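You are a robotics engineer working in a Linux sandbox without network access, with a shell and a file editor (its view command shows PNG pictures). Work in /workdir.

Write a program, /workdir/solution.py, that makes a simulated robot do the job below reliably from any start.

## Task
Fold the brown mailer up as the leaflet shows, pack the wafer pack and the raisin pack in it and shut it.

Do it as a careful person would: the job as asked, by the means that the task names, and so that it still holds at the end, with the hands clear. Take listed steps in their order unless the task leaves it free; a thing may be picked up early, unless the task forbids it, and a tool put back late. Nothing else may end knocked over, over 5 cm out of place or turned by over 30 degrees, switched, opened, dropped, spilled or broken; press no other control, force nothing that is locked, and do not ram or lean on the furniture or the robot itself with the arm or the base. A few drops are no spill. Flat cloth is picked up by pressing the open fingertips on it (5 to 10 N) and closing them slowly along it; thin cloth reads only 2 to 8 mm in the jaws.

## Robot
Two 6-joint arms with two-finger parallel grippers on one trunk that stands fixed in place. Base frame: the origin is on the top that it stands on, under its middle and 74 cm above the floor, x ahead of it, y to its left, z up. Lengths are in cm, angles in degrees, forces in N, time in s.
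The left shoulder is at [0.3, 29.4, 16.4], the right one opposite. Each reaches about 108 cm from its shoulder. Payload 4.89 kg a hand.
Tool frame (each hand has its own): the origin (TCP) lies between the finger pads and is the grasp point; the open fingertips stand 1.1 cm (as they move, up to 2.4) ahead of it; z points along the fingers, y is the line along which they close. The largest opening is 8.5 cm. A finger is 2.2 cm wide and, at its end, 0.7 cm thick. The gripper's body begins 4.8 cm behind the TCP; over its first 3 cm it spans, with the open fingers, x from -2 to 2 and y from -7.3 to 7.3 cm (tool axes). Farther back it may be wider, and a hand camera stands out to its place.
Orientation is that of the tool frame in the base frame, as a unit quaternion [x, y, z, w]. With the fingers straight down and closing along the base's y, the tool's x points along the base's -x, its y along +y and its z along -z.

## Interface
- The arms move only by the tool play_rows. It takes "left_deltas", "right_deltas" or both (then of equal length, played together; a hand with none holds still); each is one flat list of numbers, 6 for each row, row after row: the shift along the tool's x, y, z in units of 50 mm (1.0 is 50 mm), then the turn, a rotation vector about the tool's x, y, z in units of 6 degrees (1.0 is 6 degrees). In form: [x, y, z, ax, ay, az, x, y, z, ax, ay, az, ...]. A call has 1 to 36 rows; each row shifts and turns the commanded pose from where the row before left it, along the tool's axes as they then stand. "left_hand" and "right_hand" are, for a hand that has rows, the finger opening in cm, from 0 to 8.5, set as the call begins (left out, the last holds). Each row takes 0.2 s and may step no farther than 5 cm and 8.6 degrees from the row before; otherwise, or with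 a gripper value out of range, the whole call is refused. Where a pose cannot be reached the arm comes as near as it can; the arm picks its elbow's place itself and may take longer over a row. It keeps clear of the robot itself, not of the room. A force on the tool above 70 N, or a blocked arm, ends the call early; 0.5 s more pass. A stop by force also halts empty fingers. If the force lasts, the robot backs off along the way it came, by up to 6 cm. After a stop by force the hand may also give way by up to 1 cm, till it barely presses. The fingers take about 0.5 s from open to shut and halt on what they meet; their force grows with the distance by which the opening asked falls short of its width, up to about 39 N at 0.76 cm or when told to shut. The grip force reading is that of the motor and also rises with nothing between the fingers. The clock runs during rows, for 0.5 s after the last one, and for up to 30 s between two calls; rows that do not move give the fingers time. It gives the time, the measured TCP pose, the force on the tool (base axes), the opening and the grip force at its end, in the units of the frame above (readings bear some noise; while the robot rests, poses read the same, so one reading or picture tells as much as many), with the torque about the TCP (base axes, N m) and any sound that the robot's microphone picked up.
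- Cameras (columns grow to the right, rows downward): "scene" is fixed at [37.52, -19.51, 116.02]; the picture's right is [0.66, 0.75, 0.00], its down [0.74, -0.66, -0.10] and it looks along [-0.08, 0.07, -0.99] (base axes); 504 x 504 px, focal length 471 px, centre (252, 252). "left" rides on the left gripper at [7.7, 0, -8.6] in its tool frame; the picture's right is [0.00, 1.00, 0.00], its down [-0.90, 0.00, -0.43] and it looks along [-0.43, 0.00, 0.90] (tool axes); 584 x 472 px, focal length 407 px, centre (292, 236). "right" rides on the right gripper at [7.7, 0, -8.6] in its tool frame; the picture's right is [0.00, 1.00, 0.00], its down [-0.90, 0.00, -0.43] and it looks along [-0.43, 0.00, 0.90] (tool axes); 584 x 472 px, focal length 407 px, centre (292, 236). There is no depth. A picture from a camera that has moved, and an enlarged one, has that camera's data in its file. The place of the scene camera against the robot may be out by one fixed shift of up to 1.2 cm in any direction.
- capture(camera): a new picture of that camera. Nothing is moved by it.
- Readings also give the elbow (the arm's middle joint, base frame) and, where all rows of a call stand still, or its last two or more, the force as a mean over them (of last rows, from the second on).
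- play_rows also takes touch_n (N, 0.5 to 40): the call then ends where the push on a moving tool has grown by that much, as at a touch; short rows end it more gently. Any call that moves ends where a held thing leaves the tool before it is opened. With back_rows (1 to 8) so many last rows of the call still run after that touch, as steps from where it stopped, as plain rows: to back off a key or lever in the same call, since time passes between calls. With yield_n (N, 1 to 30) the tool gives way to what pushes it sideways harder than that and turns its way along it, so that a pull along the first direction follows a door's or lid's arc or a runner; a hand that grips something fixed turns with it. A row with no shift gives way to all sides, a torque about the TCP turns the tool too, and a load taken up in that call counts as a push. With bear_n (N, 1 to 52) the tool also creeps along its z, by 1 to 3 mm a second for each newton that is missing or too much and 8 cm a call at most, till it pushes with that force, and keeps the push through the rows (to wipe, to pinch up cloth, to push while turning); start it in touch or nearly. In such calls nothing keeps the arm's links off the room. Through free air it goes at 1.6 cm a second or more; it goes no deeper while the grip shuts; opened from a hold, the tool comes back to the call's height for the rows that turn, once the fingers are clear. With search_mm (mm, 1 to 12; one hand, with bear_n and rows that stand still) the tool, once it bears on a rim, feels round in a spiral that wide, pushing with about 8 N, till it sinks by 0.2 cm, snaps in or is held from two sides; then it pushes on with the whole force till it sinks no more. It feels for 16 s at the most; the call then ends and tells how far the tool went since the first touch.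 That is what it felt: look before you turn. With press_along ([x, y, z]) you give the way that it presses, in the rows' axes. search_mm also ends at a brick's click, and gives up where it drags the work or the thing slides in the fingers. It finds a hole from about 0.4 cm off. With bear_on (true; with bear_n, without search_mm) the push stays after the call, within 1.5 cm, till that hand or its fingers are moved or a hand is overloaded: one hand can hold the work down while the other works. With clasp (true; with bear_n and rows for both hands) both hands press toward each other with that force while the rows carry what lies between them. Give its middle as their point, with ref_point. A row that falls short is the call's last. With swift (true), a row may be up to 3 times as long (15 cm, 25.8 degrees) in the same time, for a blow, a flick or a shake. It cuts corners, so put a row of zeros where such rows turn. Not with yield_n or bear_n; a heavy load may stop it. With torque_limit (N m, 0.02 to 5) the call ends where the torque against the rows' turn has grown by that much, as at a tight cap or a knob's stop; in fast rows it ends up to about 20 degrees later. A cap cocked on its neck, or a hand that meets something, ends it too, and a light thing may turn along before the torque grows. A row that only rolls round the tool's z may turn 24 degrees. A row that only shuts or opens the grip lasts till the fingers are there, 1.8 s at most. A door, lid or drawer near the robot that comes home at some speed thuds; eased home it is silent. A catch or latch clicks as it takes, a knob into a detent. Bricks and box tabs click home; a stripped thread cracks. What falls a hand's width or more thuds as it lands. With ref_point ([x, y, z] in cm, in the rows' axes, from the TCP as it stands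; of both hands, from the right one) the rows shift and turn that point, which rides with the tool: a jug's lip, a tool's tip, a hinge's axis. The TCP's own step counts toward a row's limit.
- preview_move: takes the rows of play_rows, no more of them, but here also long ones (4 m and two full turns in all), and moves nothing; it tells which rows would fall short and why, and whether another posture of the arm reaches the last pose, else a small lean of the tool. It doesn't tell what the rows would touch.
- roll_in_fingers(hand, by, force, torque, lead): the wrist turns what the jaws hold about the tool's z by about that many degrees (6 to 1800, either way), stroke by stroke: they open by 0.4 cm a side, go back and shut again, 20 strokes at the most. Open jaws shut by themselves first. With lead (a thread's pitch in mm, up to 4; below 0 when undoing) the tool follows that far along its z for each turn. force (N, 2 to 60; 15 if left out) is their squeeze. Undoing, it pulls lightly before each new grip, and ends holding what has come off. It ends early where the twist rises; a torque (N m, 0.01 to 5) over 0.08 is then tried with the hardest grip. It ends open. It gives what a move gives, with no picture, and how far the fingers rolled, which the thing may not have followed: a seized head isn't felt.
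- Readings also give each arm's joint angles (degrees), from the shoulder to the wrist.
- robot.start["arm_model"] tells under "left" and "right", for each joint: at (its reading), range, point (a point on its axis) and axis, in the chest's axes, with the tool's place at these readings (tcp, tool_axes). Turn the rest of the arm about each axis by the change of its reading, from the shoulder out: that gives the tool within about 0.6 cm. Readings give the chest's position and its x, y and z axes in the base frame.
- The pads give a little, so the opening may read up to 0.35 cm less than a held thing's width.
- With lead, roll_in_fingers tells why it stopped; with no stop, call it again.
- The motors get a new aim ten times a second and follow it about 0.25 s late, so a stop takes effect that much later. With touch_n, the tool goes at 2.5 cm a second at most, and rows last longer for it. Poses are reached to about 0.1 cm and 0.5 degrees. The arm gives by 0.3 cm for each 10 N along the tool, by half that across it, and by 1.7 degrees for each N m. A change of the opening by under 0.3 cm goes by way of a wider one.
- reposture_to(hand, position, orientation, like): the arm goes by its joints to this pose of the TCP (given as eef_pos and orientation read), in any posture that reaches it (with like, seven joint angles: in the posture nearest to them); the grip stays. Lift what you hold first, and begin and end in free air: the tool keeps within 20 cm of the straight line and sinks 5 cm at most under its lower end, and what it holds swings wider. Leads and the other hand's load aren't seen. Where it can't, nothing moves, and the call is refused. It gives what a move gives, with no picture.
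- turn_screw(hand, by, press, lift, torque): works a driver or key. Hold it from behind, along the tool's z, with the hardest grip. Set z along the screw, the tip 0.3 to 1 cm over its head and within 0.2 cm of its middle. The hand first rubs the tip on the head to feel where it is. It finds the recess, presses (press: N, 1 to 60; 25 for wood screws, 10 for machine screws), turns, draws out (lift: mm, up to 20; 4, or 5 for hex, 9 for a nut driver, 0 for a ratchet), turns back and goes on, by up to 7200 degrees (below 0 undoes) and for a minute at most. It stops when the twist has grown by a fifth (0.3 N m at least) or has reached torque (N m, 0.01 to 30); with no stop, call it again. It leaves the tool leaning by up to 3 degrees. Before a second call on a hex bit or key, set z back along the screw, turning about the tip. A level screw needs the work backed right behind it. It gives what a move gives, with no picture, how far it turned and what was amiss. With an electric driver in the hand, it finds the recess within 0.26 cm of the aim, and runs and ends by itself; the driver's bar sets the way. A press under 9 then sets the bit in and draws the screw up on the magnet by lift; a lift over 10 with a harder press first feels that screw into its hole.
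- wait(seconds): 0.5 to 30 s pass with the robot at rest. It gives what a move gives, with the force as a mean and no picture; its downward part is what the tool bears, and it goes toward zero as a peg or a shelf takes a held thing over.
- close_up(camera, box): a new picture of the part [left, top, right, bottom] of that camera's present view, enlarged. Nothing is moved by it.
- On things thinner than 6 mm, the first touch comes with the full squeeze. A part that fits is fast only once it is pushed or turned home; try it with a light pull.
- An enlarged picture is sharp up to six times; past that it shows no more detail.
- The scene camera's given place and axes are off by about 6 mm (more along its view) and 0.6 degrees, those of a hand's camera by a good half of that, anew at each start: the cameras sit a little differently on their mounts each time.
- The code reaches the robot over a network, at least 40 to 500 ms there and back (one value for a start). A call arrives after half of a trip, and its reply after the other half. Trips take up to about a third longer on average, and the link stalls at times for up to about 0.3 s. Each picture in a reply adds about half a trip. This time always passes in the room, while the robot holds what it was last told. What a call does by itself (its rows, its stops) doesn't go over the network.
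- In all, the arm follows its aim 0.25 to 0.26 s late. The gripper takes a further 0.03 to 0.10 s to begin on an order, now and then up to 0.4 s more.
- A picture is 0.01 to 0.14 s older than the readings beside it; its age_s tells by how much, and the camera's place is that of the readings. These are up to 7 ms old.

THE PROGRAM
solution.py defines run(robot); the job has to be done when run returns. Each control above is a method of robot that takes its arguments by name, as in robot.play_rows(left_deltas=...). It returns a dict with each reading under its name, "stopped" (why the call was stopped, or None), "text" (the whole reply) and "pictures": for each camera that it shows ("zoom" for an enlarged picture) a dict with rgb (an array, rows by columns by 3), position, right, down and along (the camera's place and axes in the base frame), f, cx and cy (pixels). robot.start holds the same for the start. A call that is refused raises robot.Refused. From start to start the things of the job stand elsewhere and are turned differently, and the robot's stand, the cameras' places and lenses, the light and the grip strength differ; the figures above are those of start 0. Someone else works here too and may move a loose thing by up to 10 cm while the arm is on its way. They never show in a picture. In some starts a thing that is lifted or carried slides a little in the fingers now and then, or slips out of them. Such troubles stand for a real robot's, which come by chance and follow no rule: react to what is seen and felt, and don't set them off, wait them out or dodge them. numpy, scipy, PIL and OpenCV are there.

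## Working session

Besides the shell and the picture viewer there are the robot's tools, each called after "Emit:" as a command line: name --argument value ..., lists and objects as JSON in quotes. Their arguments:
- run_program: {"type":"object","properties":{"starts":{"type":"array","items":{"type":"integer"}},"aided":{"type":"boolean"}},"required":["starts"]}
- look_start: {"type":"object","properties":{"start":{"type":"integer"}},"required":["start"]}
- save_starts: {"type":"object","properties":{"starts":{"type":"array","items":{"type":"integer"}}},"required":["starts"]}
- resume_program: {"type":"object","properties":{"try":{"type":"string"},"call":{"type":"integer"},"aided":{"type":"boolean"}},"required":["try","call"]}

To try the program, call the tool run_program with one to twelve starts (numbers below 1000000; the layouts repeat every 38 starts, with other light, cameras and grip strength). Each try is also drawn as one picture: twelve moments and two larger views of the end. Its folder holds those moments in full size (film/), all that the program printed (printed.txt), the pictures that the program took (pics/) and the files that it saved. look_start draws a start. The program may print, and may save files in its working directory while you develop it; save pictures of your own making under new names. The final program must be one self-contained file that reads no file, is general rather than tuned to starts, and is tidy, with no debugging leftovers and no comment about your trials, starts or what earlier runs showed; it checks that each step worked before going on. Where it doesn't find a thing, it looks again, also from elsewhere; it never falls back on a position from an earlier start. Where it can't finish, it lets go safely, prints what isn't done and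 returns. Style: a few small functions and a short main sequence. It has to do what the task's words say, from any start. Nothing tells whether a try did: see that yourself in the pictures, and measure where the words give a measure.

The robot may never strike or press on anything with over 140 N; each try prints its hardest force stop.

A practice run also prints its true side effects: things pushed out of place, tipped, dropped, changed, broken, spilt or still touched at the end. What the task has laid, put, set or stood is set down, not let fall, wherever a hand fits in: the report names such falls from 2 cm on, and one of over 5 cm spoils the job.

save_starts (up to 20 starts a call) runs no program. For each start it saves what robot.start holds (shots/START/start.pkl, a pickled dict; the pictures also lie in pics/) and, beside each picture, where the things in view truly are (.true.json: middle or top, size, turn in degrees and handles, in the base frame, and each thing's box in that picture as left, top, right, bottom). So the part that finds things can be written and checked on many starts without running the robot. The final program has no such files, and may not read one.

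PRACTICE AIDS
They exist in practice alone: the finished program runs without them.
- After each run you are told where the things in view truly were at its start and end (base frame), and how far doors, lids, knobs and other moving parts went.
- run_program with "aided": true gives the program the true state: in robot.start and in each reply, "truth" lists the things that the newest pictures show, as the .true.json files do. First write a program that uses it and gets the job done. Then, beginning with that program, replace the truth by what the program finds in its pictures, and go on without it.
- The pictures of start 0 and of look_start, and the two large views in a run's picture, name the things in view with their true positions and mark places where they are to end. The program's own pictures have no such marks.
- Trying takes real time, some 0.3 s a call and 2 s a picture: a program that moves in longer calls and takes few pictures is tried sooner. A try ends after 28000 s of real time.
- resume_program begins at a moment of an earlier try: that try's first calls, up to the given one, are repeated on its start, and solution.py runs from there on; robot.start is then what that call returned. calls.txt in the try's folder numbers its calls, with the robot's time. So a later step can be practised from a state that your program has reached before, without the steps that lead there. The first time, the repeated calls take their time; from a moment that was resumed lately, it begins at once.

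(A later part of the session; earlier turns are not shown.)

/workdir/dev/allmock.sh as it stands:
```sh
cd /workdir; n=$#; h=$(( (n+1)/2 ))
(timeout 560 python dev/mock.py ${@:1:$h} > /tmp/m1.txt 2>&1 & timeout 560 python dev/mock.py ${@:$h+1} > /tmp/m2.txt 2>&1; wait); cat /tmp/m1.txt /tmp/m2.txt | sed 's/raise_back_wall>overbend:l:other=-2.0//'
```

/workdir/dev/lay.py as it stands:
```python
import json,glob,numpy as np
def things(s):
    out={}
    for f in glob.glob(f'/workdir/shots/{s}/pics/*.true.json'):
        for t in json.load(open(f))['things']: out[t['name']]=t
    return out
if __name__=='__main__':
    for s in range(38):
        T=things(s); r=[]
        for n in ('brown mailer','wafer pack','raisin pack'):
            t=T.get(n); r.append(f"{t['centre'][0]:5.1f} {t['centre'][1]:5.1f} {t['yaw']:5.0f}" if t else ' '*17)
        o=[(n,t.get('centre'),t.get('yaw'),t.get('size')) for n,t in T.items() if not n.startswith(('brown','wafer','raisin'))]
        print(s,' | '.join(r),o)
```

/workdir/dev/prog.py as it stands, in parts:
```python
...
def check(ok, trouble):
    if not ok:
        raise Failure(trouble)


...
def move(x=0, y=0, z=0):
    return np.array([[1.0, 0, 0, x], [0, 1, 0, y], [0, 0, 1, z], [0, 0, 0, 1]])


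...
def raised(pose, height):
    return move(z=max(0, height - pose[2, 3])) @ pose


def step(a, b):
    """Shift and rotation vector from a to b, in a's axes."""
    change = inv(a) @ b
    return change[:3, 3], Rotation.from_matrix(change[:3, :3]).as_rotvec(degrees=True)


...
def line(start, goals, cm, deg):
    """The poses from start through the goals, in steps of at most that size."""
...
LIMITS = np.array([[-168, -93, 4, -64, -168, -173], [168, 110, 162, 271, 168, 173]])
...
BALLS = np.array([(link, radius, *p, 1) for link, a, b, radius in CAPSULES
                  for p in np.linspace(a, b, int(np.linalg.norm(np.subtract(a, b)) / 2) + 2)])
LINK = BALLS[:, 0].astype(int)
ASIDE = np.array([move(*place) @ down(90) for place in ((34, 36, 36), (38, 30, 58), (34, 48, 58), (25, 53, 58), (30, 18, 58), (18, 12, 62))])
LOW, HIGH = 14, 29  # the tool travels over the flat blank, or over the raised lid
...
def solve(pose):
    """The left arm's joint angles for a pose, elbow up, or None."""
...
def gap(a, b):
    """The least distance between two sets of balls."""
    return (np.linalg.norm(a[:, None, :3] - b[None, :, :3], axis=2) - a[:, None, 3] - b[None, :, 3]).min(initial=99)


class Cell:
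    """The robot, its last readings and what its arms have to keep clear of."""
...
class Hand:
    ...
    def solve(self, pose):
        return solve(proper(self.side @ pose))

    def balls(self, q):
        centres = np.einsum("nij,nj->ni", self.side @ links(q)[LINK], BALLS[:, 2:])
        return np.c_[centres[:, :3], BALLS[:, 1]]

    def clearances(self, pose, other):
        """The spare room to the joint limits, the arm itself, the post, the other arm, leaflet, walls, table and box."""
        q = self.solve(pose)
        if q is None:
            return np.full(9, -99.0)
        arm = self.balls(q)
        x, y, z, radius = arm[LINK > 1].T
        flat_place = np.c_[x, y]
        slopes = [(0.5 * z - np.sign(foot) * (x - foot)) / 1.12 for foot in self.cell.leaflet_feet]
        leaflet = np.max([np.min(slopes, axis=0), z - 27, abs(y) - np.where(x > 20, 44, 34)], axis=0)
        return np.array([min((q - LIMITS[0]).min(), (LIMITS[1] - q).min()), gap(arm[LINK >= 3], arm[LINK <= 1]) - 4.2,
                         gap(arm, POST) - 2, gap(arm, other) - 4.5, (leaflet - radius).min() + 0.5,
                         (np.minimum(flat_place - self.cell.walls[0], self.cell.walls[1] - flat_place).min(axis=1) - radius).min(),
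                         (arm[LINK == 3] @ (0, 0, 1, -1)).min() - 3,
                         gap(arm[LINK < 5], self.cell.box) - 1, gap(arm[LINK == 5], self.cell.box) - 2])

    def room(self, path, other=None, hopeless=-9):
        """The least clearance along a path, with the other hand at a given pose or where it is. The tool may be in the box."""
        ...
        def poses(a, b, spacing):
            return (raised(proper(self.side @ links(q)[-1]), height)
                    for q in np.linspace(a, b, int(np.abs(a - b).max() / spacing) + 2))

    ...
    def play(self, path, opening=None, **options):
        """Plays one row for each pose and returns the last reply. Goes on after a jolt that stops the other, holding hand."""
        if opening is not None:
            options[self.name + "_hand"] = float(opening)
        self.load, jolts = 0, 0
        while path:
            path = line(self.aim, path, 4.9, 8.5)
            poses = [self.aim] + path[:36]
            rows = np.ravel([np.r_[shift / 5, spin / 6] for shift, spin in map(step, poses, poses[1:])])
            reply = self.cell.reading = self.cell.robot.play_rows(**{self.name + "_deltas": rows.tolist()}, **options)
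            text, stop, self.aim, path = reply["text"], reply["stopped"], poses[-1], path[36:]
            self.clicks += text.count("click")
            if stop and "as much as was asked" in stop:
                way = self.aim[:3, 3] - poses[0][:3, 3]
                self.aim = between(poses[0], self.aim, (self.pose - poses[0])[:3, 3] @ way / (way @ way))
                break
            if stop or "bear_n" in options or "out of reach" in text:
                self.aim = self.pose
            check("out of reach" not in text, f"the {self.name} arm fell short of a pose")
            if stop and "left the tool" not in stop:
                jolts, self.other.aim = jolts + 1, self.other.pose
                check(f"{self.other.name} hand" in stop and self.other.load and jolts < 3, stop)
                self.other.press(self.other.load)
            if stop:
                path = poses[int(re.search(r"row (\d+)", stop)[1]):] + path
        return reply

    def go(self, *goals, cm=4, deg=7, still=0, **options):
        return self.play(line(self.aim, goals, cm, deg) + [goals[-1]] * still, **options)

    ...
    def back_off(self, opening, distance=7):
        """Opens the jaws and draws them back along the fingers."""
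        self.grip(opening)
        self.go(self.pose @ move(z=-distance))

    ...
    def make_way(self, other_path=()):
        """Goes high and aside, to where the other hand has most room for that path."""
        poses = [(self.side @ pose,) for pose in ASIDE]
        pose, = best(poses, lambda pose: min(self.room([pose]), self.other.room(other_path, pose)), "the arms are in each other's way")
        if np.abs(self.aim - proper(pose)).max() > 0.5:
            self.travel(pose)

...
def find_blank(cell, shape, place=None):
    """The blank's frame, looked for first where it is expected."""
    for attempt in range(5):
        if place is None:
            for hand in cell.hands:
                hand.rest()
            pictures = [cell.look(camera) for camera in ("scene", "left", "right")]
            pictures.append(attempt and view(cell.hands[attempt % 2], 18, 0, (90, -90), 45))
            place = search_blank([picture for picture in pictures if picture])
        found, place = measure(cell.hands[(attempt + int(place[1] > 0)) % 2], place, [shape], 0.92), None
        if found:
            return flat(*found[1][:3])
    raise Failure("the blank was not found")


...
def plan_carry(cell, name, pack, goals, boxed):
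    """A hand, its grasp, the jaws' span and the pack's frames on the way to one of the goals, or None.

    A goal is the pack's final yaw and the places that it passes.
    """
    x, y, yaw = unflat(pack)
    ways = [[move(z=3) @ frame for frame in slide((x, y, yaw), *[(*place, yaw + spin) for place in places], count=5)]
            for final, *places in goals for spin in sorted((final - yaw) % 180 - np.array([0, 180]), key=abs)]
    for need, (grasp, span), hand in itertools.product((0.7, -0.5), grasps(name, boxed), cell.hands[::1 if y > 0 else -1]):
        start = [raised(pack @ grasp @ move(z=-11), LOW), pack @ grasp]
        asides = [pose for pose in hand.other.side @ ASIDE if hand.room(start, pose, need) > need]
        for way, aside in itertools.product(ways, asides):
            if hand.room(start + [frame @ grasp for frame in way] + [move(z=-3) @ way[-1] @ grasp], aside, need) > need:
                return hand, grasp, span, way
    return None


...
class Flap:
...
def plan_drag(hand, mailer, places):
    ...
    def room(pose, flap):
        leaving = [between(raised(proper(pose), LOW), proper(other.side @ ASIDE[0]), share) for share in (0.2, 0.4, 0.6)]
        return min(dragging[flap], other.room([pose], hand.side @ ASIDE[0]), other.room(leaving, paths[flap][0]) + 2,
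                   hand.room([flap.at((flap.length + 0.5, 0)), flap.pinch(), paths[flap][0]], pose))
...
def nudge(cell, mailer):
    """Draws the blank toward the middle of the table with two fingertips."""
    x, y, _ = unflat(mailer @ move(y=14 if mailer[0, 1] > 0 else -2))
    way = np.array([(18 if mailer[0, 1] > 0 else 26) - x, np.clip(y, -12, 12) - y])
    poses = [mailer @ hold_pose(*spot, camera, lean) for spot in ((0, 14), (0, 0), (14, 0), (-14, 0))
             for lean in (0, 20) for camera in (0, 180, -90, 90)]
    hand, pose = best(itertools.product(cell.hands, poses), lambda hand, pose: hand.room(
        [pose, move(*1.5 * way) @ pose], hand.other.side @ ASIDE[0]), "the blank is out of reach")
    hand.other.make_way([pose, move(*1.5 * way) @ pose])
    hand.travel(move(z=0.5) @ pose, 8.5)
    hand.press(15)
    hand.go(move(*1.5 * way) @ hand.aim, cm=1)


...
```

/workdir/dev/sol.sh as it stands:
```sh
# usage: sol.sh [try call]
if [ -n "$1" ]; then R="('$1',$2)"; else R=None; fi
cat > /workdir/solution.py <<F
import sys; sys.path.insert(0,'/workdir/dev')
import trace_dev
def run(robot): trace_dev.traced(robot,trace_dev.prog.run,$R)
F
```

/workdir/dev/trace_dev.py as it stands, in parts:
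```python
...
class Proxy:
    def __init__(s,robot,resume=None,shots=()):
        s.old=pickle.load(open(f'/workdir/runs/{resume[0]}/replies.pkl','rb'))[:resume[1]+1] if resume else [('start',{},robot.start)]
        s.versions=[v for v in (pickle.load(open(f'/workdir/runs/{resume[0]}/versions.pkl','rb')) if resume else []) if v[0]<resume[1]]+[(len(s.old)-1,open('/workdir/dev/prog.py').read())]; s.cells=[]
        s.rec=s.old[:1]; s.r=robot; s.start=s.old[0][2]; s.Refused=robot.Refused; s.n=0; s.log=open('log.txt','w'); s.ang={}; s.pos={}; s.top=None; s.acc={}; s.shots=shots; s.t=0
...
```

Emit:
run_program --starts '[72]' --aided true

```text
start 72: the program ran to its end; ended at 45 s after 264 calls; force stops 0; side effects: none; picture: runs/088_start72/film.png
truly, at the start (base frame, cm): brown mailer middle [16.9, -11.1, 0.2], turned 110.0 degrees; wafer pack middle [15.7, -62.7, 0.9], turned -44.0 degrees; brown mailer inside top [16.6, -11.3, 0.3], turned 110.0 degrees; raisin pack middle [23.0, 13.1, 0.9], turned 12.0 degrees; brown mailer front wall middle [25.2, -8.1, 0.2], turned to 0.0 degrees (shut 90.0, open 0.0); brown mailer left front ear middle [29.1, -18.9, 0.2], turned to -0.0 degrees (shut 90.0, open 0.0); brown mailer right front ear middle [21.0, 2.7, 0.2], turned to -0.0 degrees (shut 90.0, open 0.0); brown mailer left outer wall middle [21.3, -22.8, 0.2], turned to -0.0 degrees (shut 90.0, open 0.0); brown mailer right outer wall middle [12.6, 0.6, 0.2], turned to -0.0 degrees (shut 90.0, open 0.0); brown mailer left wall top middle [22.5, -26.1, 0.2], turned to 0.0 degrees (shut 90.0, open 0.0); brown mailer right wall top middle [11.3, 3.9, 0.2], turned to 0.0 degrees (shut 90.0, open 0.0); brown mailer left inner wall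 middle [23.7, -29.3, 0.2], turned to 0.0 degrees (shut 90.0, open 0.0)
truly, at the end (base frame, cm): brown mailer middle [16.9, -11.1, 0.2], turned 110.0 degrees; wafer pack middle [15.7, -62.7, 0.9], turned -44.0 degrees; brown mailer inside top [16.6, -11.3, 0.3], turned 110.0 degrees; raisin pack middle [23.0, 13.1, 0.9], turned 12.0 degrees; brown mailer right front ear middle [21.0, 2.7, 0.2], turned to -0.0 degrees (shut 90.0, open 0.0); brown mailer left inner wall middle [23.7, -29.3, 0.2], turned to 0.0 degrees (shut 90.0, open 0.0); brown mailer right inner wall middle [10.1, 7.1, 0.2], turned to 0.0 degrees (shut 90.0, open 0.0); brown mailer left wall top middle [22.5, -26.1, 0.2], turned to 0.0 degrees (shut 90.0, open 0.0); brown mailer right wall top middle [11.3, 3.9, 0.2], turned to 0.0 degrees (shut 90.0, open 0.0); brown mailer left front ear middle [29.1, -18.9, 0.2], turned to -0.0 degrees (shut 90.0, open 0.0); brown mailer left outer wall middle [21.3, -22.8, 0.2], turned to -0.0 degrees (shut 90.0, open 0.0); brown mailer right outer wall middle [12.6, 0.6, 0.2], turned to -0.0 degrees (shut 90.0, open 0.0); brown mailer left back ear middle [12.8, -24.9, 0.2], turned to 0.0 degrees (shut 90.0, open 0.0); brown mailer front wall middle [25.2, -8.1, 0.2], turned to 0.0 degrees (shut 90.0, open 0.0)
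truly, parts that move: brown mailer front wall turns from 90 (shut) to 0 (open) degrees: 0 at the start, 0 to 0 on the way, 0 at the end; brown mailer left front ear turns from 90 (shut) to 0 (open) degrees: -0 at the start, -0 to -0 on the way, -0 at the end; brown mailer right front ear turns from 90 (shut) to 0 (open) degrees: -0 at the start, -0 to -0 on the way, -0 at the end; brown mailer left outer wall turns from 90 (shut) to 0 (open) degrees: -0 at the start, -0 to -0 on the way, -0 at the end; brown mailer right outer wall turns from 90 (shut) to 0 (open) degrees: -0 at the start, -0 to -0 on the way, -0 at the end; brown mailer left wall top turns from 90 (shut) to 0 (open) degrees: 0 at the start, 0 to 0 on the way, 0 at the end; brown mailer right wall top turns from 90 (shut) to 0 (open) degrees: 0 at the start, 0 to 0 on the way, 0 at the end; brown mailer left inner wall turns from 90 (shut) to 0 (open) degrees: 0 at the start, 0 to 0 on the way, 0 at the end
```

```bash
cd /workdir && python - <<'E'
import pickle,re,numpy as np
np.set_printoptions(precision=1,suppress=True,linewidth=200)
o=pickle.load(open('runs/088_start72/cal.pkl','rb'))
o.sort(key=lambda a:a[1][1])
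bad=[a for a in o if 'fall short' in a[3]]
print(len(o),len(bad))
for P,c,n,t,a,b,q in o:
    m=re.search(r'fall short: row ([\d, ]+) \(row \d+: ([^;]*); (short by [^;)]*)',t)
    if m and c[1]>-0.5 or (not m and c[1]<-0.2): print(round(c[1],2),n,a[[0,2,3,4]],b[[0,2,3,4]],q[2:5],m.groups() if m else 'ok')
E
```

```text
260 77
-1.19 8 [ 5.   8.   0.  -9.7] [1.  0.  1.4 0. ] [157.3 114.3  70.5] ok
-1.07 10 [ 5.   8.   0.  -9.7] [ 1.  0. -2.  0.] [157.9 122.9  62. ] ok
-1.06 17 [ 5.   0.   4.3 -6.3] [ 1.  0. -2.  0.] [152.4  92.5  57.9] ok
-1.06 9 [ 5.   8.   0.  -9.6] [1.  0.  4.9 0. ] [152.  107.6 118. ] ok
-1.05 11 [ 5.   8.   0.  -9.6] [ 1.  0. -2.  0.] [150.3 105.3  77.1] ok
-0.97 10 [ 5.   8.   0.  -9.6] [1.  0.  1.4 0. ] [150.1 102.3  80.1] ok
-0.69 19 [  3.   -1.  -12.7   0. ] [1.  0.  0.  5.7] [159.9 169.5  63.9] ok
-0.64 11 [  3.   -1.  -12.7   0. ] [1.  0.  0.  5.7] [159.8 157.1  64. ] ok
-0.63 19 [ 5.   0.   4.3 -6.3] [ 1.  0. -2.  0.] [151.8  99.7  74.9] ok
-0.61 11 [ 5.   8.   0.  -9.7] [ 1.   0.  -0.3  0. ] [158.  127.2  89.9] ok
-0.6 9 [ 5.   8.   0.  -9.6] [1.  0.  4.9 0. ] [155.6 116.3  87.7] ok
-0.59 8 [ 5.   0.  -4.3 -6.3] [1.  0.  6.6 0. ] [147.8  90.   97. ] ok
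-0.58 11 [  3.   -1.  -12.7   0. ] [1.  0.  0.  5.7] [159.7 167.2  82.1] ok
-0.53 7 [  3.   -1.  -12.7   0. ] [1.  0.  0.  5.7] [159.6 153.5  78.5] ok
-0.52 14 [3.  0.  0.2 0. ] [0. 0. 0. 2.] [159.5 129.   67.2] ok
-0.51 11 [3.  0.  0.2 0. ] [0. 0. 0. 2.] [159.3 134.5  92.8] ok
-0.47 6 [3.  0.  0.2 0. ] [0. 0. 0. 2.] [159.  121.2  91.8] ('5, 6', "the arm would meet the robot's body", 'short by 2.3 cm and 0.0 degrees')
-0.45 10 [ 5.   8.   0.  -9.6] [ 1.  0. -2.  0.] [151.  106.4  67.9] ok
-0.44 23 [ 5.  -3.7  0.  -9.6] [ 1.  0. -2.  0.] [158.5 103.3  60.4] ok
-0.42 7 [ 5.   8.   0.  -9.6] [1.  0.  3.1 0. ] [150.4 108.   96.1] ok
-0.42 15 [ 5.   0.   4.3 -6.3] [1.  0.  1.4 0. ] [154.7 107.5  93.4] ('13, 14, 15', "the arm would meet the robot's body", 'short by 2.8 cm and 0.0 degrees')
-0.42 9 [3.  0.  0.2 0. ] [0. 0. 0. 2.] [159.3 137.4  93.1] ok
-0.41 12 [  3.   -1.  -12.7   0. ] [1.  0.  0.  5.7] [159.4 162.6 108.3] ok
-0.41 7 [  3.   -1.  -12.7   0. ] [1.  0.  0.  5.7] [159.6 183.8  60. ] ('7', "the arm would meet the robot's body", 'short by 0.4 cm and 0.0 degrees')
-0.4 22 [3.  0.  0.2 0. ] [0. 0. 0. 2.] [159.3 109.6  64.5] ('22', "the arm would meet the robot's body", 'short by 7.1 cm and 0.0 degrees')
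-0.4 13 [5. 0. 0. 0.] [  0.   0.   0. -14.] [152.4 105.1 105.5] ('11, 12, 13', "the arm would meet the robot's body", 'short by 2.7 cm and 0.0 degrees')
-0.4 9 [  3.   -1.  -12.7   0. ] [1.  0.  0.  5.7] [159.6 186.9 109.5] ('9', "the arm would meet the robot's body", 'short by 0.7 cm and 0.0 degrees')
-0.39 10 [  3.   -1.  -12.7   0. ] [1.  0.  0.  5.7] [159.4 148.3  81.9] ('10', "the arm would meet the robot's body", 'short by 0.4 cm and 0.0 degrees')
-0.39 18 [ 5.   0.   4.3 -6.3] [ 1.  0. -2.  0.] [150.6  96.3  63.9] ok
-0.38 7 [  3.   -1.  -12.7   0. ] [1.  0.  0.  5.7] [159.4 152.2  84.2] ok
-0.36 17 [3.  0.  0.2 0. ] [0. 0. 0. 2.] [159.3 151.7  64.9] ok
-0.36 11 [  3.   -1.  -12.7   0. ] [1.  0.  0.  5.7] [159.4 175.   71.7] ok
-0.35 5 [3.  0.  0.2 0. ] [0. 0. 0. 2.] [158.7 119.1  75.6] ok
-0.35 14 [  3.   -1.  -12.7   0. ] [1.  0.  0.  5.7] [159.5 182.8 119. ] ok
-0.34 10 [ 5.   8.   0.  -9.6] [ 1.  0. -2.  0.] [154.  115.2  90.7] ok
-0.33 19 [3.  0.  0.2 0. ] [0. 0. 0. 2.] [159.1 153.7  99.8] ok
-0.32 7 [ 5.   8.   0.  -9.6] [1.  0.  6.6 0. ] [153.7 108.9  92.8] ('5, 6, 7', "the arm would meet the robot's body", 'short by 3.2 cm and 0.0 degrees')
-0.32 12 [  3.   -1.  -12.7   0. ] [1.  0.  0.  5.7] [159.3 148.9  71.2] ok
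-0.31 7 [3.  0.  0.2 0. ] [0. 0. 0. 2.] [158.7 116.3  61.6] ok
-0.29 11 [  3.   -1.  -12.7   0. ] [1.  0.  0.  5.7] [159.2 157.7  65.9] ok
-0.29 20 [3.  0.  0.2 0. ] [0. 0. 0. 2.] [159.  135.2  82.6] ok
-0.27 17 [ 5.   0.   4.3 -6.3] [ 1.   0.  -0.3  0. ] [150.8 100.7  92.3] ('15, 16, 17', "the arm would meet the robot's body", 'short by 0.4 cm and 0.0 degrees')
-0.27 20 [ 5.  -3.7  0.  -9.6] [ 1.  0. -2.  0.] [152.1  93.2  71.1] ('18, 19, 20', "the arm would meet the robot's body", 'short by 3.7 cm and 0.0 degrees')
-0.23 12 [  3.   -1.  -12.7   0. ] [1.  0.  0.  5.7] [159.2 177.5  71.1] ok
-0.23 12 [5. 0. 0. 0.] [  0.    0.    0.  -12.2] [150.6  99.6 110.6] ('10, 11, 12', "the arm would meet the robot's body", 'short by 1.7 cm and 0.0 degrees')
-0.22 9 [ 5.   8.   0.  -9.6] [ 1.  0. -2.  0.] [150.6 103.   54.7] ok
-0.21 10 [  3.   -1.  -12.7   0. ] [1.  0.  0.  5.7] [159.2 175.5 128.8] ok
-0.2 12 [  3.   -1.  -12.7   0. ] [1.  0.  0.  5.7] [159.1 150.5  88.4] ok
-0.19 15 [ 5.   0.   4.3 -6.3] [ 1.   0.  -0.3  0. ] [148.6  97.8  89.6] ('15', "the arm would meet the robot's body", 'short by 3.2 cm and 0.0 degrees')
-0.15 8 [ 5.   0.  -4.3 -6.3] [ 1.  0. -2.  0.] [152.7 105.   77.8] ('6, 7, 8', "the arm would meet the robot's body", 'short by 2.3 cm and 0.0 degrees')
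-0.13 8 [ 5.   0.  -4.3 -6.3] [ 1.  0. -2.  0.] [155.7 105.7  70.9] ('6, 7, 8', "the arm would meet the robot's body", 'short by 2.0 cm and 0.0 degrees')
-0.11 18 [ 5.   0.   4.3 -6.3] [ 1.  0. -2.  0.] [146.3  93.2  78.3] ('17, 18', "the arm would meet the robot's body", 'short by 5.5 cm and 0.0 degrees')
-0.1 8 [ 5.   8.   0.  -9.6] [1.  0.  4.9 0. ] [149.3  97.2  80.5] ('7, 8', "the arm would meet the robot's body", 'short by 5.3 cm and 0.0 degrees')
-0.07 7 [ 5.   0.  -4.3 -6.3] [ 1.   0.  -0.3  0. ] [156.6 105.   74.6] ('5, 6, 7', "the arm would meet the robot's body", 'short by 2.8 cm and 0.0 degrees')
-0.03 17 [3.  0.  0.2 0. ] [0. 0. 0. 2.] [158.5 113.7  85.7] ('15, 16, 17', "the arm would meet the robot's body", 'short by 3.7 cm and 0.0 degrees')
0.09 14 [ 5.   0.   4.3 -6.3] [ 1.  0. -2.  0.] [154.3 107.3  73.8] ('13, 14', "the arm would meet the robot's body", 'short by 2.5 cm and 0.0 degrees')
0.14 8 [ 5.   0.  -4.3 -6.3] [ 1.  0. -2.  0.] [154.8 108.9  76.2] ('7, 8', "the arm would meet the robot's body", 'short by 1.5 cm and 0.0 degrees')
0.14 8 [  3.   -1.  -12.7   0. ] [ 1.   0.  -0.3  0. ] [159.3 227.9 116.7] ('8', "the arm would meet the robot's body", 'short by 6.1 cm and 0.0 degrees')
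0.15 20 [ 5.   0.   4.3 -6.3] [ 1.  0. -2.  0.] [151.4 103.1  84.7] ('18, 19, 20', "the arm would meet the robot's body", 'short by 0.6 cm and 0.0 degrees')
0.15 15 [ 5.   0.   4.3 -6.3] [ 1.   0.  -0.3  0. ] [145.3  92.2  91.5] ('15', "the arm would meet the robot's body", 'short by 6.0 cm and 0.0 degrees')
0.26 8 [ 5.   0.  -4.3 -6.3] [1.  0.  1.4 0. ] [146.9  92.7  85.9] ('8', "the arm would meet the robot's body", 'short by 6.7 cm and 0.0 degrees')
0.36 7 [3.  0.  0.2 0. ] [0. 0. 0. 2.] [158.  109.3  80.4] ('5, 6, 7', "the arm would meet the robot's body", 'short by 4.9 cm and 0.0 degrees')
0.4 8 [ 5.   0.  -4.3 -6.3] [ 1.   0.  -0.3  0. ] [152.  104.8  79.9] ('8', "the arm would meet the robot's body", 'short by 6.1 cm and 0.0 degrees')
0.41 15 [ 5.   0.   4.3 -6.3] [ 1.   0.  -0.3  0. ] [143.3  88.6  86.9] ('15', "the arm would meet the robot's body", 'short by 7.3 cm and 0.0 degrees')
0.42 18 [ 5.   0.   4.3 -6.3] [1.  0.  1.4 0. ] [145.2  89.9 103.3] ('17, 18', "the arm would meet the robot's body", 'short by 5.3 cm and 0.0 degrees')
0.44 13 [ 5.   0.   4.3 -6.3] [ 1.  0. -2.  0.] [154.3 108.5  73. ] ('12, 13', "the arm would meet the robot's body", 'short by 5.0 cm and 0.0 degrees')
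0.55 18 [ 5.   0.   4.3 -6.3] [ 1.   0.  -0.3  0. ] [147.   97.   88.5] ('17, 18', "the arm would meet the robot's body", 'short by 6.6 cm and 0.0 degrees')
0.72 14 [ 5.  -3.7  0.  -9.6] [1.  0.  1.4 0. ] [155.4 104.7  97.7] ('12, 13, 14', "the arm would meet the robot's body", 'short by 2.2 cm and 0.0 degrees')
0.87 7 [ 5.   0.  -4.3 -6.3] [1.  0.  1.4 0. ] [156.1 109.2  80.8] ('5, 6, 7', "the arm would meet the robot's body", 'short by 0.4 cm and 0.0 degrees')
0.9 16 [ 5.   0.   4.3 -6.3] [ 1.  0. -2.  0.] [147.4  98.3  83.1] ('15, 16', "the arm would meet the robot's body", 'short by 6.3 cm and 0.0 degrees')
0.91 7 [ 5.   0.  -4.3 -6.3] [1.  0.  1.4 0. ] [149.6 102.8  90. ] ('6, 7', "the arm would meet the robot's body", 'short by 6.2 cm and 0.0 degrees')
0.99 7 [ 5.   0.  -4.3 -6.3] [ 1.  0. -2.  0.] [146.4  96.6  78.2] ('6, 7', "the arm would meet the robot's body", 'short by 5.1 cm and 0.0 degrees')
1.05 10 [ 5.   0.  -4.3 -6.3] [1.  0.  3.1 0. ] [151.  104.5  93.1] ('8, 9, 10', "the arm would meet the robot's body", 'short by 2.4 cm and 0.0 degrees')
1.22 8 [ 5.   8.   0.  -9.6] [1.  0.  4.9 0. ] [151.2 104.9  82.8] ('7, 8', "the arm would meet the robot's body", 'short by 4.3 cm and 0.0 degrees')
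```

```bash
cd /workdir && python - <<'E'
import pickle,re,numpy as np,sys
sys.path.insert(0,'dev')
from prog import *
np.set_printoptions(precision=1,suppress=True,linewidth=200)
o=pickle.load(open('runs/088_start72/cal.pkl','rb'))
rec=pickle.load(open('runs/087_start72/replies.pkl','rb'))
class R: start=rec[0][2]
hand=Cell(R).hands[0]
out=[]
for P,c,n,t,a,b,q in o:
    m=re.search(r'fall short: row ([\d, ]+) \(row \d+: ([^;]*); (short by [^;)]*)',t)
    rows=line(raised(P,25),[P],8,30); k=len(rows)
    failed=[int(x) for x in m[1].split(',')] if m else []
    if failed and failed[0]<=n-k: continue
    for i,p in enumerate(rows):
        A=hand.balls(hand.solve(p)); D=np.linalg.norm(A[LINK>=3][:,None,:3]-A[LINK<=1][None,:,:3],axis=2)-A[LINK>=3][:,None,3]-A[LINK<=1][None,:,3]
        ii,j=np.unravel_index(D.argmin(),D.shape); f=(n-k+1+i) in failed
        out.append((D.min(),f,BALLS[LINK>=3][ii][[0,2,3,4]],BALLS[LINK<=1][j][[0,2,3,4]],m[3] if f else '',hand.solve(p)[2:5]))
        if f: break
out.sort(key=lambda a:a[0])
for a in out:
    if a[1] and a[0]>3.4: print('%.2f'%a[0],*a[1:])
print(np.histogram([a[0] for a in out if not a[1]],np.arange(0,6,0.3)))
print(np.histogram([a[0] for a in out if a[1]],np.arange(0,6,0.3)))
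E
```

```text
3.42 True [  3.   -1.  -12.7   0. ] [1.  0.  0.  5.7] short by 0.5 cm and 0.0 degrees [160.  163.6  71.7]
3.47 True [3.  0.  0.2 0. ] [0. 0. 0. 2.] short by 0.4 cm and 0.0 degrees [159.5 130.1  71.1]
3.47 True [3.  0.  0.2 0. ] [0. 0. 0. 2.] short by 0.4 cm and 0.0 degrees [159.8 164.3  96.7]
3.49 True [3.  0.  0.2 0. ] [0. 0. 0. 2.] short by 0.6 cm and 0.0 degrees [159.7 142.3  64.9]
3.51 True [ 5.   0.   4.3 -6.3] [ 1.  0. -2.  0.] short by 2.5 cm and 0.0 degrees [146.3  90.4  73.8]
3.52 True [3.  0.  0.2 0. ] [0. 0. 0. 2.] short by 0.4 cm and 0.0 degrees [159.4 136.   70.3]
3.54 True [3.  0.  0.2 0. ] [0. 0. 0. 2.] short by 0.6 cm and 0.0 degrees [159.7 136.4 103.5]
3.59 True [  3.   -1.  -12.7   0. ] [1.  0.  0.  5.7] short by 0.4 cm and 0.0 degrees [159.8 177.9 105.5]
3.59 True [5. 0. 0. 0.] [1.  0.  6.6 0. ] short by 5.3 cm and 0.0 degrees [139.2  76.6 103.3]
3.60 True [ 5.   0.  -4.3 -6.3] [ 1.   0.  -0.3  0. ] short by 6.0 cm and 0.0 degrees [144.5  88.3  86.3]
3.78 True [5. 0. 0. 0.] [ 1.  0. -2.  0.] short by 2.8 cm and 0.0 degrees [138.7  74.5  74.6]
3.79 True [  3.   -1.  -12.7   0. ] [1.  0.  0.  5.7] short by 0.4 cm and 0.0 degrees [159.6 183.8  60. ]
3.80 True [3.  0.  0.2 0. ] [0. 0. 0. 2.] short by 7.1 cm and 0.0 degrees [159.3 109.6  64.5]
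3.80 True [  3.   -1.  -12.7   0. ] [1.  0.  0.  5.7] short by 0.7 cm and 0.0 degrees [159.6 186.9 109.5]
3.81 True [5. 0. 0. 0.] [ 1.  0. -2.  0.] short by 3.7 cm and 0.0 degrees [138.8  77.   85.7]
3.81 True [  3.   -1.  -12.7   0. ] [1.  0.  0.  5.7] short by 0.4 cm and 0.0 degrees [159.4 148.3  81.9]
3.93 True [5. 0. 0. 0.] [ 1.  0. -2.  0.] short by 0.6 cm and 0.0 degrees [134.9  71.9  84.7]
3.93 True [ 5.   0.   4.3 -6.3] [ 1.  0. -2.  0.] short by 5.1 cm and 0.0 degrees [144.8  86.   92.4]
4.01 True [ 5.   0.   4.3 -6.3] [ 1.   0.  -0.3  0. ] short by 3.2 cm and 0.0 degrees [148.6  97.8  89.6]
4.06 True [ 5.   0.  -4.3 -6.3] [1.  0.  1.4 0. ] short by 4.8 cm and 0.0 degrees [144.   87.1  84. ]
4.08 True [ 5.   0.   4.3 -6.3] [1.  0.  1.4 0. ] short by 4.2 cm and 0.0 degrees [150.3 100.   86.2]
4.15 True [5. 0. 0. 0.] [ 1.  0. -2.  0.] short by 2.0 cm and 0.0 degrees [138.4  72.9  70.9]
4.20 True [ 5.   0.  -4.3 -6.3] [ 1.  0. -2.  0.] short by 4.3 cm and 0.0 degrees [143.9  85.6  82.8]
4.22 True [ 5.   0.  -4.3 -6.3] [1.  0.  1.4 0. ] short by 2.3 cm and 0.0 degrees [149.8 100.5  91.8]
4.33 True [5. 0. 0. 0.] [ 1.  0. -2.  0.] short by 5.5 cm and 0.0 degrees [140.   78.9  78.3]
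4.34 True [  3.   -1.  -12.7   0. ] [ 1.   0.  -0.3  0. ] short by 6.1 cm and 0.0 degrees [159.3 227.9 116.7]
4.35 True [ 5.   0.   4.3 -6.3] [ 1.   0.  -0.3  0. ] short by 6.0 cm and 0.0 degrees [145.3  92.2  91.5]
4.39 True [ 5.   0.   4.3 -6.3] [ 1.  0. -2.  0.] short by 1.7 cm and 0.0 degrees [140.2  78.8  75.2]
4.39 True [ 5.   0.   4.3 -6.3] [ 1.  0. -2.  0.] short by 6.3 cm and 0.0 degrees [140.9  81.2  83.1]
4.46 True [ 5.   0.  -4.3 -6.3] [1.  0.  1.4 0. ] short by 6.7 cm and 0.0 degrees [146.9  92.7  85.9]
4.48 True [ 5.   0.   4.3 -6.3] [ 1.   0.  -0.3  0. ] short by 6.6 cm and 0.0 degrees [140.4  81.1  88.5]
4.60 True [ 5.   0.  -4.3 -6.3] [ 1.   0.  -0.3  0. ] short by 6.1 cm and 0.0 degrees [152.  104.8  79.9]
4.61 True [ 5.   0.   4.3 -6.3] [ 1.   0.  -0.3  0. ] short by 7.3 cm and 0.0 degrees [143.3  88.6  86.9]
4.63 True [ 5.   0.  -4.3 -6.3] [1.  0.  1.4 0. ] short by 6.2 cm and 0.0 degrees [142.3  86.2  90. ]
4.73 True [ 5.   0.  -4.3 -6.3] [ 1.  0. -2.  0.] short by 5.1 cm and 0.0 degrees [140.2  80.4  78.2]
4.84 True [5. 0. 0. 0.] [1.  0.  1.4 0. ] short by 0.4 cm and 0.0 degrees [134.8  73.8  92.3]
5.16 True [5. 0. 0. 0.] [ 1.  0. -2.  0.] short by 0.4 cm and 0.0 degrees [138.   78.7  80.8]
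(array([ 0,  0,  0,  0,  0,  1,  1,  1,  0,  0,  8,  8, 27, 31, 33, 39, 37, 40, 47]), array([0. , 0.3, 0.6, 0.9, 1.2, 1.5, 1.8, 2.1, 2.4, 2.7, 3. , 3.3, 3.6, 3.9, 4.2, 4.5, 4.8, 5.1, 5.4, 5.7]))
(array([ 2,  1,  0,  1,  2,  3,  2,  2,  2,  2, 18, 13,  7,  7,  8,  4,  1,  1,  0]), array([0. , 0.3, 0.6, 0.9, 1.2, 1.5, 1.8, 2.1, 2.4, 2.7, 3. , 3.3, 3.6, 3.9, 4.2, 4.5, 4.8, 5.1, 5.4, 5.7]))
```

```bash
cd /workdir && python - <<'E'
s=open('dev/prog.py').read()
def rep(a,b,n=1):
    global s
    assert s.count(a)==n,(s.count(a),a)
    s=s.replace(a,b)
rep('''        return np.array([min((q - LIMITS[0]).min(), (LIMITS[1] - q).min()), gap(arm[LINK >= 3], arm[LINK <= 1]) - 4.2,
''','''        return np.array([min((q - LIMITS[0]).min(), (LIMITS[1] - q).min()),
                         min(gap(arm[LINK == 3], arm[LINK <= 1]) - 4.4, gap(arm[LINK == 5], arm[LINK <= 1]) - 5.4),
''')
rep('''            if stop or "bear_n" in options or "out of reach" in text:
                self.aim = self.pose
            check("out of reach" not in text, f"the {self.name} arm fell short of a pose")
''','''            if stop or "bear_n" in options or "out of reach" in text:
                self.aim = self.pose
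            shift, spin = map(np.linalg.norm, step(self.aim, poses[-1]))
            check("out of reach" not in text or shift < 1 and spin < 3, f"the {self.name} arm fell short of a pose")
''')
rep('''other.room([pose], hand.side @ ASIDE[0]), other.room(leaving''','''other.room([pose, move(z=-1.5) @ pose], hand.side @ ASIDE[0]), other.room(leaving''')
rep('''        [pose, move(*1.5 * way) @ pose], hand.other.side @ ASIDE[0]), "the blank is out of reach")''','''        [move(z=-0.7) @ pose, move(*1.5 * way, -0.7) @ pose], hand.other.side @ ASIDE[0]), "the blank is out of reach")''')
rep('''    for hand in cell.hands:
        with contextlib.suppress(Failure, cell.robot.Refused):
            hand.aim = hand.pose
            if hand.opening > 3 and cell.reading[hand.name + "_finger_force"] > 10:
                hand.go(move(z=2 - hand.aim[2, 3]) @ hand.aim, cm=0.5, touch_n=3)
            hand.back_off(min(hand.opening + 2, 8.5), 5)
            hand.make_way()
''','''    for hand in cell.hands * 2:
        with contextlib.suppress(Failure, cell.robot.Refused):
            hand.aim, hand.other.load = hand.pose, 0
            if hand.opening > 3 and cell.reading[hand.name + "_finger_force"] > 10:
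                hand.go(move(z=2 - hand.aim[2, 3]) @ hand.aim, cm=0.5, touch_n=3)
            if hand.aim[2, 3] < HIGH - 1:
                hand.back_off(min(hand.opening + 2, 8.5), 5)
                hand.go(raised(hand.aim, HIGH))
''')
open('dev/prog.py','w').write(s)
E
cp /tmp/m1.txt /tmp/m1_old.txt; cp /tmp/m2.txt /tmp/m2_old.txt; bash dev/allmock.sh $(seq 0 37) | cut -c1-330
```

```text
0 ok x-29..61 726s 281 calls cpu 8 DRAGl(-1,2)@6/54 rP:l30 wB:r30 rH:l15 rB:r0 | 
1 ok x-29..62 722s 282 calls cpu 9 DRAGl(-1,6)@3/54 wP:r55 rP:r15 wB:r15 rB:l8 | 
2 ok x-29..65 758s 298 calls cpu 8 DRAGl(-1,6)@3/54 wP:l42 rP:r15 wB:r15 rH:l15 rB:r0 | 
3 ok x-29..52 794s 299 calls cpu 15 nudge DRAGl(-5,15)@-0/90 DRAGl(-1,6)@3/72 rP:r42 wB:l30 rB:r8 | drag_blank>make_way>travel:r:other=-1.7 raise_back_wall>overbend:r:other=-2.0 hold>travel:r:lid=-1.8 hold>press:r:lid=-1.8 fold_ears:l:post=-0.9 take_over>rest>travel:r:lid=-1.8 slide_box:l:lid=-2.0 slide_box>press:l:lid=-1.3 take
4 ok x-27..62 740s 292 calls cpu 10 DRAGl(-1,6)@3/54 rP:l30 wH:r30t38 wB:r15 rH:l15 rB:r0 | 
5 ok x-27..69 721s 284 calls cpu 7 DRAGl(-1,5)@3/54 wP:r15 rP:r30 wB:r15 rB:l8 | 
6 ok x-29..62 756s 298 calls cpu 9 DRAGl(-1,-0)@6/54 wP:l15 rP:r30 wB:r15 rH:l15 rB:r0 | 
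7 ok x-27..68 747s 296 calls cpu 7 DRAGl(-1,6)@3/54 wP:l15 rP:l15 wB:r15 rH:l15 rB:r0 | 
8 ok x-29..62 854s 328 calls cpu 14 wP:l42 rP:l15 nudge DRAGl(-5,15)@0/90 DRAGl(-1,6)@3/72 wB:l30 rH:r15 rB:l0 | drag_blank>make_way>travel:r:other=-1.7 raise_back_wall>overbend:r:other=-2.0 hold>travel:r:lid=-1.8 hold>press:r:lid=-1.8 fold_ears:l:post=-0.9 take_over>rest>travel:r:lid=-1.8 slide_box:l:lid=-2.0 slide_box>press:l:
9 ok x-29..62 758s 298 calls cpu 7 DRAGl(-1,6)@3/54 wP:r42 rP:r15 wB:r15 rH:l15 rB:r0 | 
10 ok x-29..62 753s 298 calls cpu 8 DRAGl(-1,6)@3/54 wP:l15 rP:r15 wB:r15 rH:l15 rB:r0 | 
11 FAIL the arms are in each other's way @run>fetch>drag>drag_blank>park>move_pack>pick>pick>make_way>best>chk x-24..49 23s 10 calls cpu 1 DRAGl(-1,6)@3/54 | 
12 ok x-29..60 738s 292 calls cpu 7 DRAGl(-1,2)@6/54 wP:r15 rP:l42 wB:r15 rH:l15 rB:r0 | 
13 ok x-27..62 759s 298 calls cpu 7 DRAGl(-1,6)@3/54 wP:l15 rP:r30 wB:r15 rH:l15 rB:r0 | 
14 ok x-29..68 759s 298 calls cpu 8 DRAGl(-1,-0)@6/54 wP:l30 rP:r15 wB:r15 rH:l15 rB:r0 | 
15 ok x-29..58 713s 278 calls cpu 8 DRAGl(-1,-0)@6/54 wP:r15 rP:l42 wB:r15 rB:l8 | 
16 ok x-29..71 718s 279 calls cpu 7 DRAGl(-1,6)@3/54 wP:r30 rP:l42 wB:r15 rB:l8 | 
17 ok x-29..58 825s 316 calls cpu 14 wP:r15 rP:r42 nudge DRAGr(-5,15)@-0/90 DRAGr(-1,6)@3/72 wB:l30 rB:r8 | drag_blank>make_way>travel:l:other=-1.7 raise_back_wall>overbend:r:other=-2.0 hold>travel:r:lid=-1.8 hold>press:r:lid=-1.8 fold_ears:l:post=-0.9 take_over>rest>travel:r:lid=-1.8 slide_box:l:lid=-2.0 slide_box>press:l:lid=-
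18 ok x-29..58 790s 301 calls cpu 11 DRAGl(-5,15)@0/90 rP:l15 DRAGl(-1,6)@3/72 wB:l30 rH:r15 rB:l0 | drag_blank>hold>travel:r:other=-1.1 drag_blank>make_way>travel:r:other=-1.7 raise_back_wall>overbend:r:other=-2.0 hold>travel:r:lid=-1.8 hold>press:r:lid=-1.8 fold_ears:l:post=-0.9 take_over>rest>travel:r:lid=-1.8 slide_box:l:lid
19 ok x-29..68 733s 292 calls cpu 9 DRAGl(-1,6)@3/54 wP:r42 rP:l15 wB:r15 rH:l15 rB:r0 | 
20 ok x-29..71 731s 292 calls cpu 10 DRAGl(-1,6)@3/54 wP:r15 rP:l15 wB:r15 rH:l15 rB:r0 | 
21 ok x-29..61 715s 280 calls cpu 8 DRAGl(-1,6)@6/54 wP:r55t-20 rP:l30 wB:r15 rB:l8 | 
22 ok x-29..62 688s 266 calls cpu 8 DRAGr(-1,5)@3/54 rP:r15 wB:r0 rB:l8 | 
23 ok x-29..63 689s 270 calls cpu 9 DRAGl(-1,-0)@6/54 rP:r30 wB:r30 rB:l8 | 
24 ok x-27..62 754s 298 calls cpu 8 DRAGl(-1,6)@6/54 wP:r42 rP:r15 wB:r15 rH:l15 rB:r0 | 
25 ok x-27..67 749s 296 calls cpu 9 DRAGl(-1,6)@3/54 wP:l15 rP:l15 wB:r15 rH:l15 rB:r0 | 
26 ok x-29..61 709s 278 calls cpu 7 DRAGl(-1,6)@3/54 wP:r15 rP:l42 wB:r15 rB:l8 | 
27 ok x-29..53 811s 313 calls cpu 12 DRAGl(-5,15)@0/90 wP:l30 rP:r15 DRAGl(-1,6)@3/72 wB:l30 rH:r15 rB:l0 | drag_blank>make_way>travel:r:other=-1.7 raise_back_wall>overbend:r:other=-2.0 hold>travel:r:lid=-1.8 hold>press:r:lid=-1.8 fold_ears:l:post=-0.9 take_over>rest>travel:r:lid=-1.8 slide_box:l:lid=-2.0 slide_box>press:l:lid=-
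28 ok x-29..62 753s 296 calls cpu 8 DRAGl(-1,6)@3/54 wP:l15 rP:l30 wB:r15 rH:l15 rB:r0 | 
29 ok x-27..63 752s 296 calls cpu 7 DRAGl(-1,5)@3/54 wP:l30 rP:l42 wB:r15 rH:l15 rB:r0 | 
30 ok x-29..62 726s 282 calls cpu 8 DRAGl(-1,2)@6/54 wP:l15 rP:l42 wB:r15 rB:l8 | 
31 ok x-29..73 752s 298 calls cpu 8 DRAGl(-1,-0)@6/54 wP:r15 rP:r15 wB:r15 rH:l15 rB:r0 | 
32 ok x-29..67 751s 292 calls cpu 8 DRAGl(-4,-0)@6/54 rP:l55 wH:r30 wB:r15 rH:l15 rB:r0 | 
33 ok x-29..52 785s 299 calls cpu 11 DRAGl(-5,15)@0/90 rP:r30 DRAGl(-1,6)@3/72 wB:l30 rH:r15 rB:l0 | drag_blank>make_way>travel:r:other=-1.7 raise_back_wall>overbend:r:other=-2.0 hold>travel:r:lid=-1.8 hold>press:r:lid=-1.8 fold_ears:l:post=-0.9 take_over>rest>travel:r:lid=-1.8 slide_box:l:lid=-2.0 slide_box>press:l:lid=-1.3 tak
34 ok x-29..57 749s 292 calls cpu 11 DRAGr(-1,2)@6/54 rP:l15 wH:r30t38 wB:l15 rH:l15 rB:r0 | 
35 ok x-29..53 773s 299 calls cpu 11 DRAGl(-5,15)@0/90 rP:r15 DRAGl(-1,6)@3/72 wB:l30 rH:r15 rB:l0 | drag_blank>make_way>travel:r:other=-1.7 raise_back_wall>overbend:r:other=-2.0 hold>travel:r:lid=-1.8 hold>press:r:lid=-1.8 fold_ears:l:post=-0.9 take_over>rest>travel:r:lid=-1.8 slide_box:l:lid=-2.0 slide_box>press:l:lid=-1.3 tak
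36 ok x-29..63 852s 328 calls cpu 15 wP:r30 rP:l30 nudge DRAGr(-5,15)@0/90 DRAGr(-1,6)@3/54 wB:l30 rH:r15 rB:l0 | drag_blank>make_way>travel:l:other=-1.7 raise_back_wall>overbend:r:other=-2.0 hold>travel:r:lid=-1.8 hold>press:r:lid=-1.8 fold_ears:l:post=-0.9 take_over>rest>travel:r:lid=-1.8 slide_box:l:lid=-2.0 slide_box>press:l
37 ok x-29..52 805s 313 calls cpu 11 DRAGr(-5,15)@0/90 wP:l15 rP:r42 DRAGr(-1,6)@3/72 wB:l30 rH:r15 rB:l0 | drag_blank>make_way>travel:l:other=-1.7 raise_back_wall>overbend:r:other=-2.0 hold>travel:r:lid=-1.8 hold>press:r:lid=-1.8 fold_ears:l:post=-0.9 take_over>rest>travel:r:lid=-1.8 slide_box:l:lid=-2.0 slide_box>press:l:lid=-
```

```bash
cd /workdir && python - <<'E'
s=open('dev/prog.py').read()
def rep(a,b,n=1):
    global s
    assert s.count(a)==n,(s.count(a),a)
    s=s.replace(a,b)
rep('''        start = [raised(pack @ grasp @ move(z=-11), LOW), pack @ grasp]
''','''        start = [raised(pack @ grasp @ move(z=-11), LOW)] + [pack @ grasp @ move(z=z) for z in (-11, -5, 0)]
''')
open('dev/prog.py','w').write(s)
E
bash dev/allmock.sh 11 21 32 1 | cut -c1-330; python dev/lay.py 2>/dev/null | head -50; bash dev/sol.sh
```

```text
11 FAIL the arms are in each other's way @run>fetch>drag>drag_blank>park>move_pack>pick>pick>make_way>best>chk x-24..49 23s 10 calls cpu 1 DRAGl(-1,6)@3/54 | 
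21 ok x-29..61 715s 280 calls cpu 8 DRAGl(-1,6)@6/54 wP:r55t-20 rP:l30 wB:r15 rB:l8 | 
32 ok x-29..67 751s 292 calls cpu 10 DRAGl(-4,-0)@6/54 rP:l55 wH:r30 wB:r15 rH:l15 rB:r0 | 
1 ok x-29..62 722s 282 calls cpu 8 DRAGl(-1,6)@3/54 wP:r55 rP:r15 wB:r15 rB:l8 | 
0  20.2  -4.2   116 |  24.1 -45.0   150 |  14.6  26.0    54 []
1  21.0   3.2    86 |  19.1 -32.2   162 |  12.1  28.7    75 []
2  23.4   1.5    79 |   4.3 -23.6  -137 |  12.0  24.4     4 []
3  11.4  12.9   -92 |  32.3  46.7    67 |                   [('mailer leaflet', [51.6, 21.2, 13.3], -78.0, [42.0, 19.3, 26.5])]
4  25.2  -0.4    95 |  21.2 -43.3   131 |  23.7  37.1    -5 []
5  29.7  -0.6    94 |  29.3 -33.9   156 |  23.6  42.6  -154 []
6  16.3   7.2    84 |  22.5 -25.5   172 |  19.5  36.7   -61 []
7  28.4   5.2    69 |  23.8 -33.2    87 |  24.9  32.3   -28 []
8  11.8   9.8   -91 |  23.8  39.0  -170 |  13.7 -24.8    22 [('mailer leaflet', [52.1, 10.2, 13.3], -99.0, [42.0, 19.3, 26.5])]
9  20.3  -1.1   121 |  10.4 -27.7   -47 |  14.4  24.7   116 []
10  22.7   3.5   108 |  20.3 -25.2  -175 |  27.8  35.8  -163 []
11  28.1   8.2    95 |   8.0 -26.7  -161 |  14.5  29.9    90 []
12  17.0   4.3    89 |  26.9 -27.5    26 |  17.8  36.5   130 []
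13  24.7   9.5   107 |  22.8 -32.3  -167 |  20.8  39.0     1 []
14  16.5   0.3    68 |  16.3 -31.7    69 |  13.4  21.3   166 []
15  18.4   9.5    58 |  22.1 -26.5   -86 |                   []
16  23.0   4.9    79 |  11.3 -26.0    72 |  -0.5  26.5   141 []
17   5.0 -21.1  -128 |   6.8  12.9  -156 |                   [('mailer leaflet', [45.8, -7.5, 13.3], -78.0, [42.0, 19.3, 26.5])]
18   0.0  17.4   -70 |  25.1  51.0   156 |  22.7 -19.8    79 [('mailer leaflet', [47.2, 11.3, 13.3], -81.0, [42.0, 19.3, 26.5])]
19  24.2   1.6    71 |                   |  24.1  29.0   -84 []
20  22.7   1.0    64 |  28.6 -32.3   163 |  32.0  32.5   119 []
21  22.1  -6.1    68 |   3.9 -26.9   -88 |  23.5  37.3  -160 []
22  23.7 -12.0    75 |  33.2 -38.3   -79 |  22.5  30.6    48 []
23  15.1   5.6    68 |   0.9 -26.5   -56 |  20.6  37.6   -91 []
24  27.5  -6.3    77 |                   |  23.0  33.6   -99 []
25  24.4   2.2   116 |  15.3 -26.8   129 |  28.5  36.5   -52 []
26  24.1   9.4   114 |  15.4 -23.7    71 |                   []
27   3.6  21.3  -107 |  26.7  40.0    22 |  13.0  -6.1    10 [('mailer leaflet', [48.4, 2.0, 13.3], -89.0, [42.0, 19.3, 26.5])]
28  22.5   5.2   107 |   9.9 -26.2  -124 |  24.6  38.6   135 []
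29  24.9  11.2    88 |   7.1 -21.7    42 |  19.8  40.1   130 []
30  18.6  10.0    75 |  13.8 -21.3    91 |                   []
31  24.1  -3.3    82 |  27.8 -35.1    61 |  18.7  28.5   177 []
32  20.1  -4.6    98 |  -0.3 -29.1   -40 |   2.2  27.4   -69 []
33   0.9  17.6  -107 |  29.2  49.3    37 |   7.9 -20.4    50 [('mailer leaflet', [46.0, 3.1, 13.3], -89.0, [42.0, 19.3, 26.5])]
34  16.9 -11.1   110 |  15.7 -62.7   -44 |  23.0  13.1    12 []
35   7.6  18.0   -62 |  23.8  54.4   173 |  27.4 -16.0   150 [('mailer leaflet', [47.1, 7.4, 13.3], -96.0, [42.0, 19.3, 26.5])]
36  12.8  -6.9   -96 |  13.1  26.3   158 |  20.6 -40.7    24 [('mailer leaflet', [52.6, -10.2, 13.3], -101.0, [42.0, 19.3, 26.5])]
37   3.6 -20.9   -77 |  23.9  19.9   163 |  21.0 -39.1    71 [('mailer leaflet', [44.5, -11.6, 13.3], -90.0, [42.0, 19.3, 26.5])]
```

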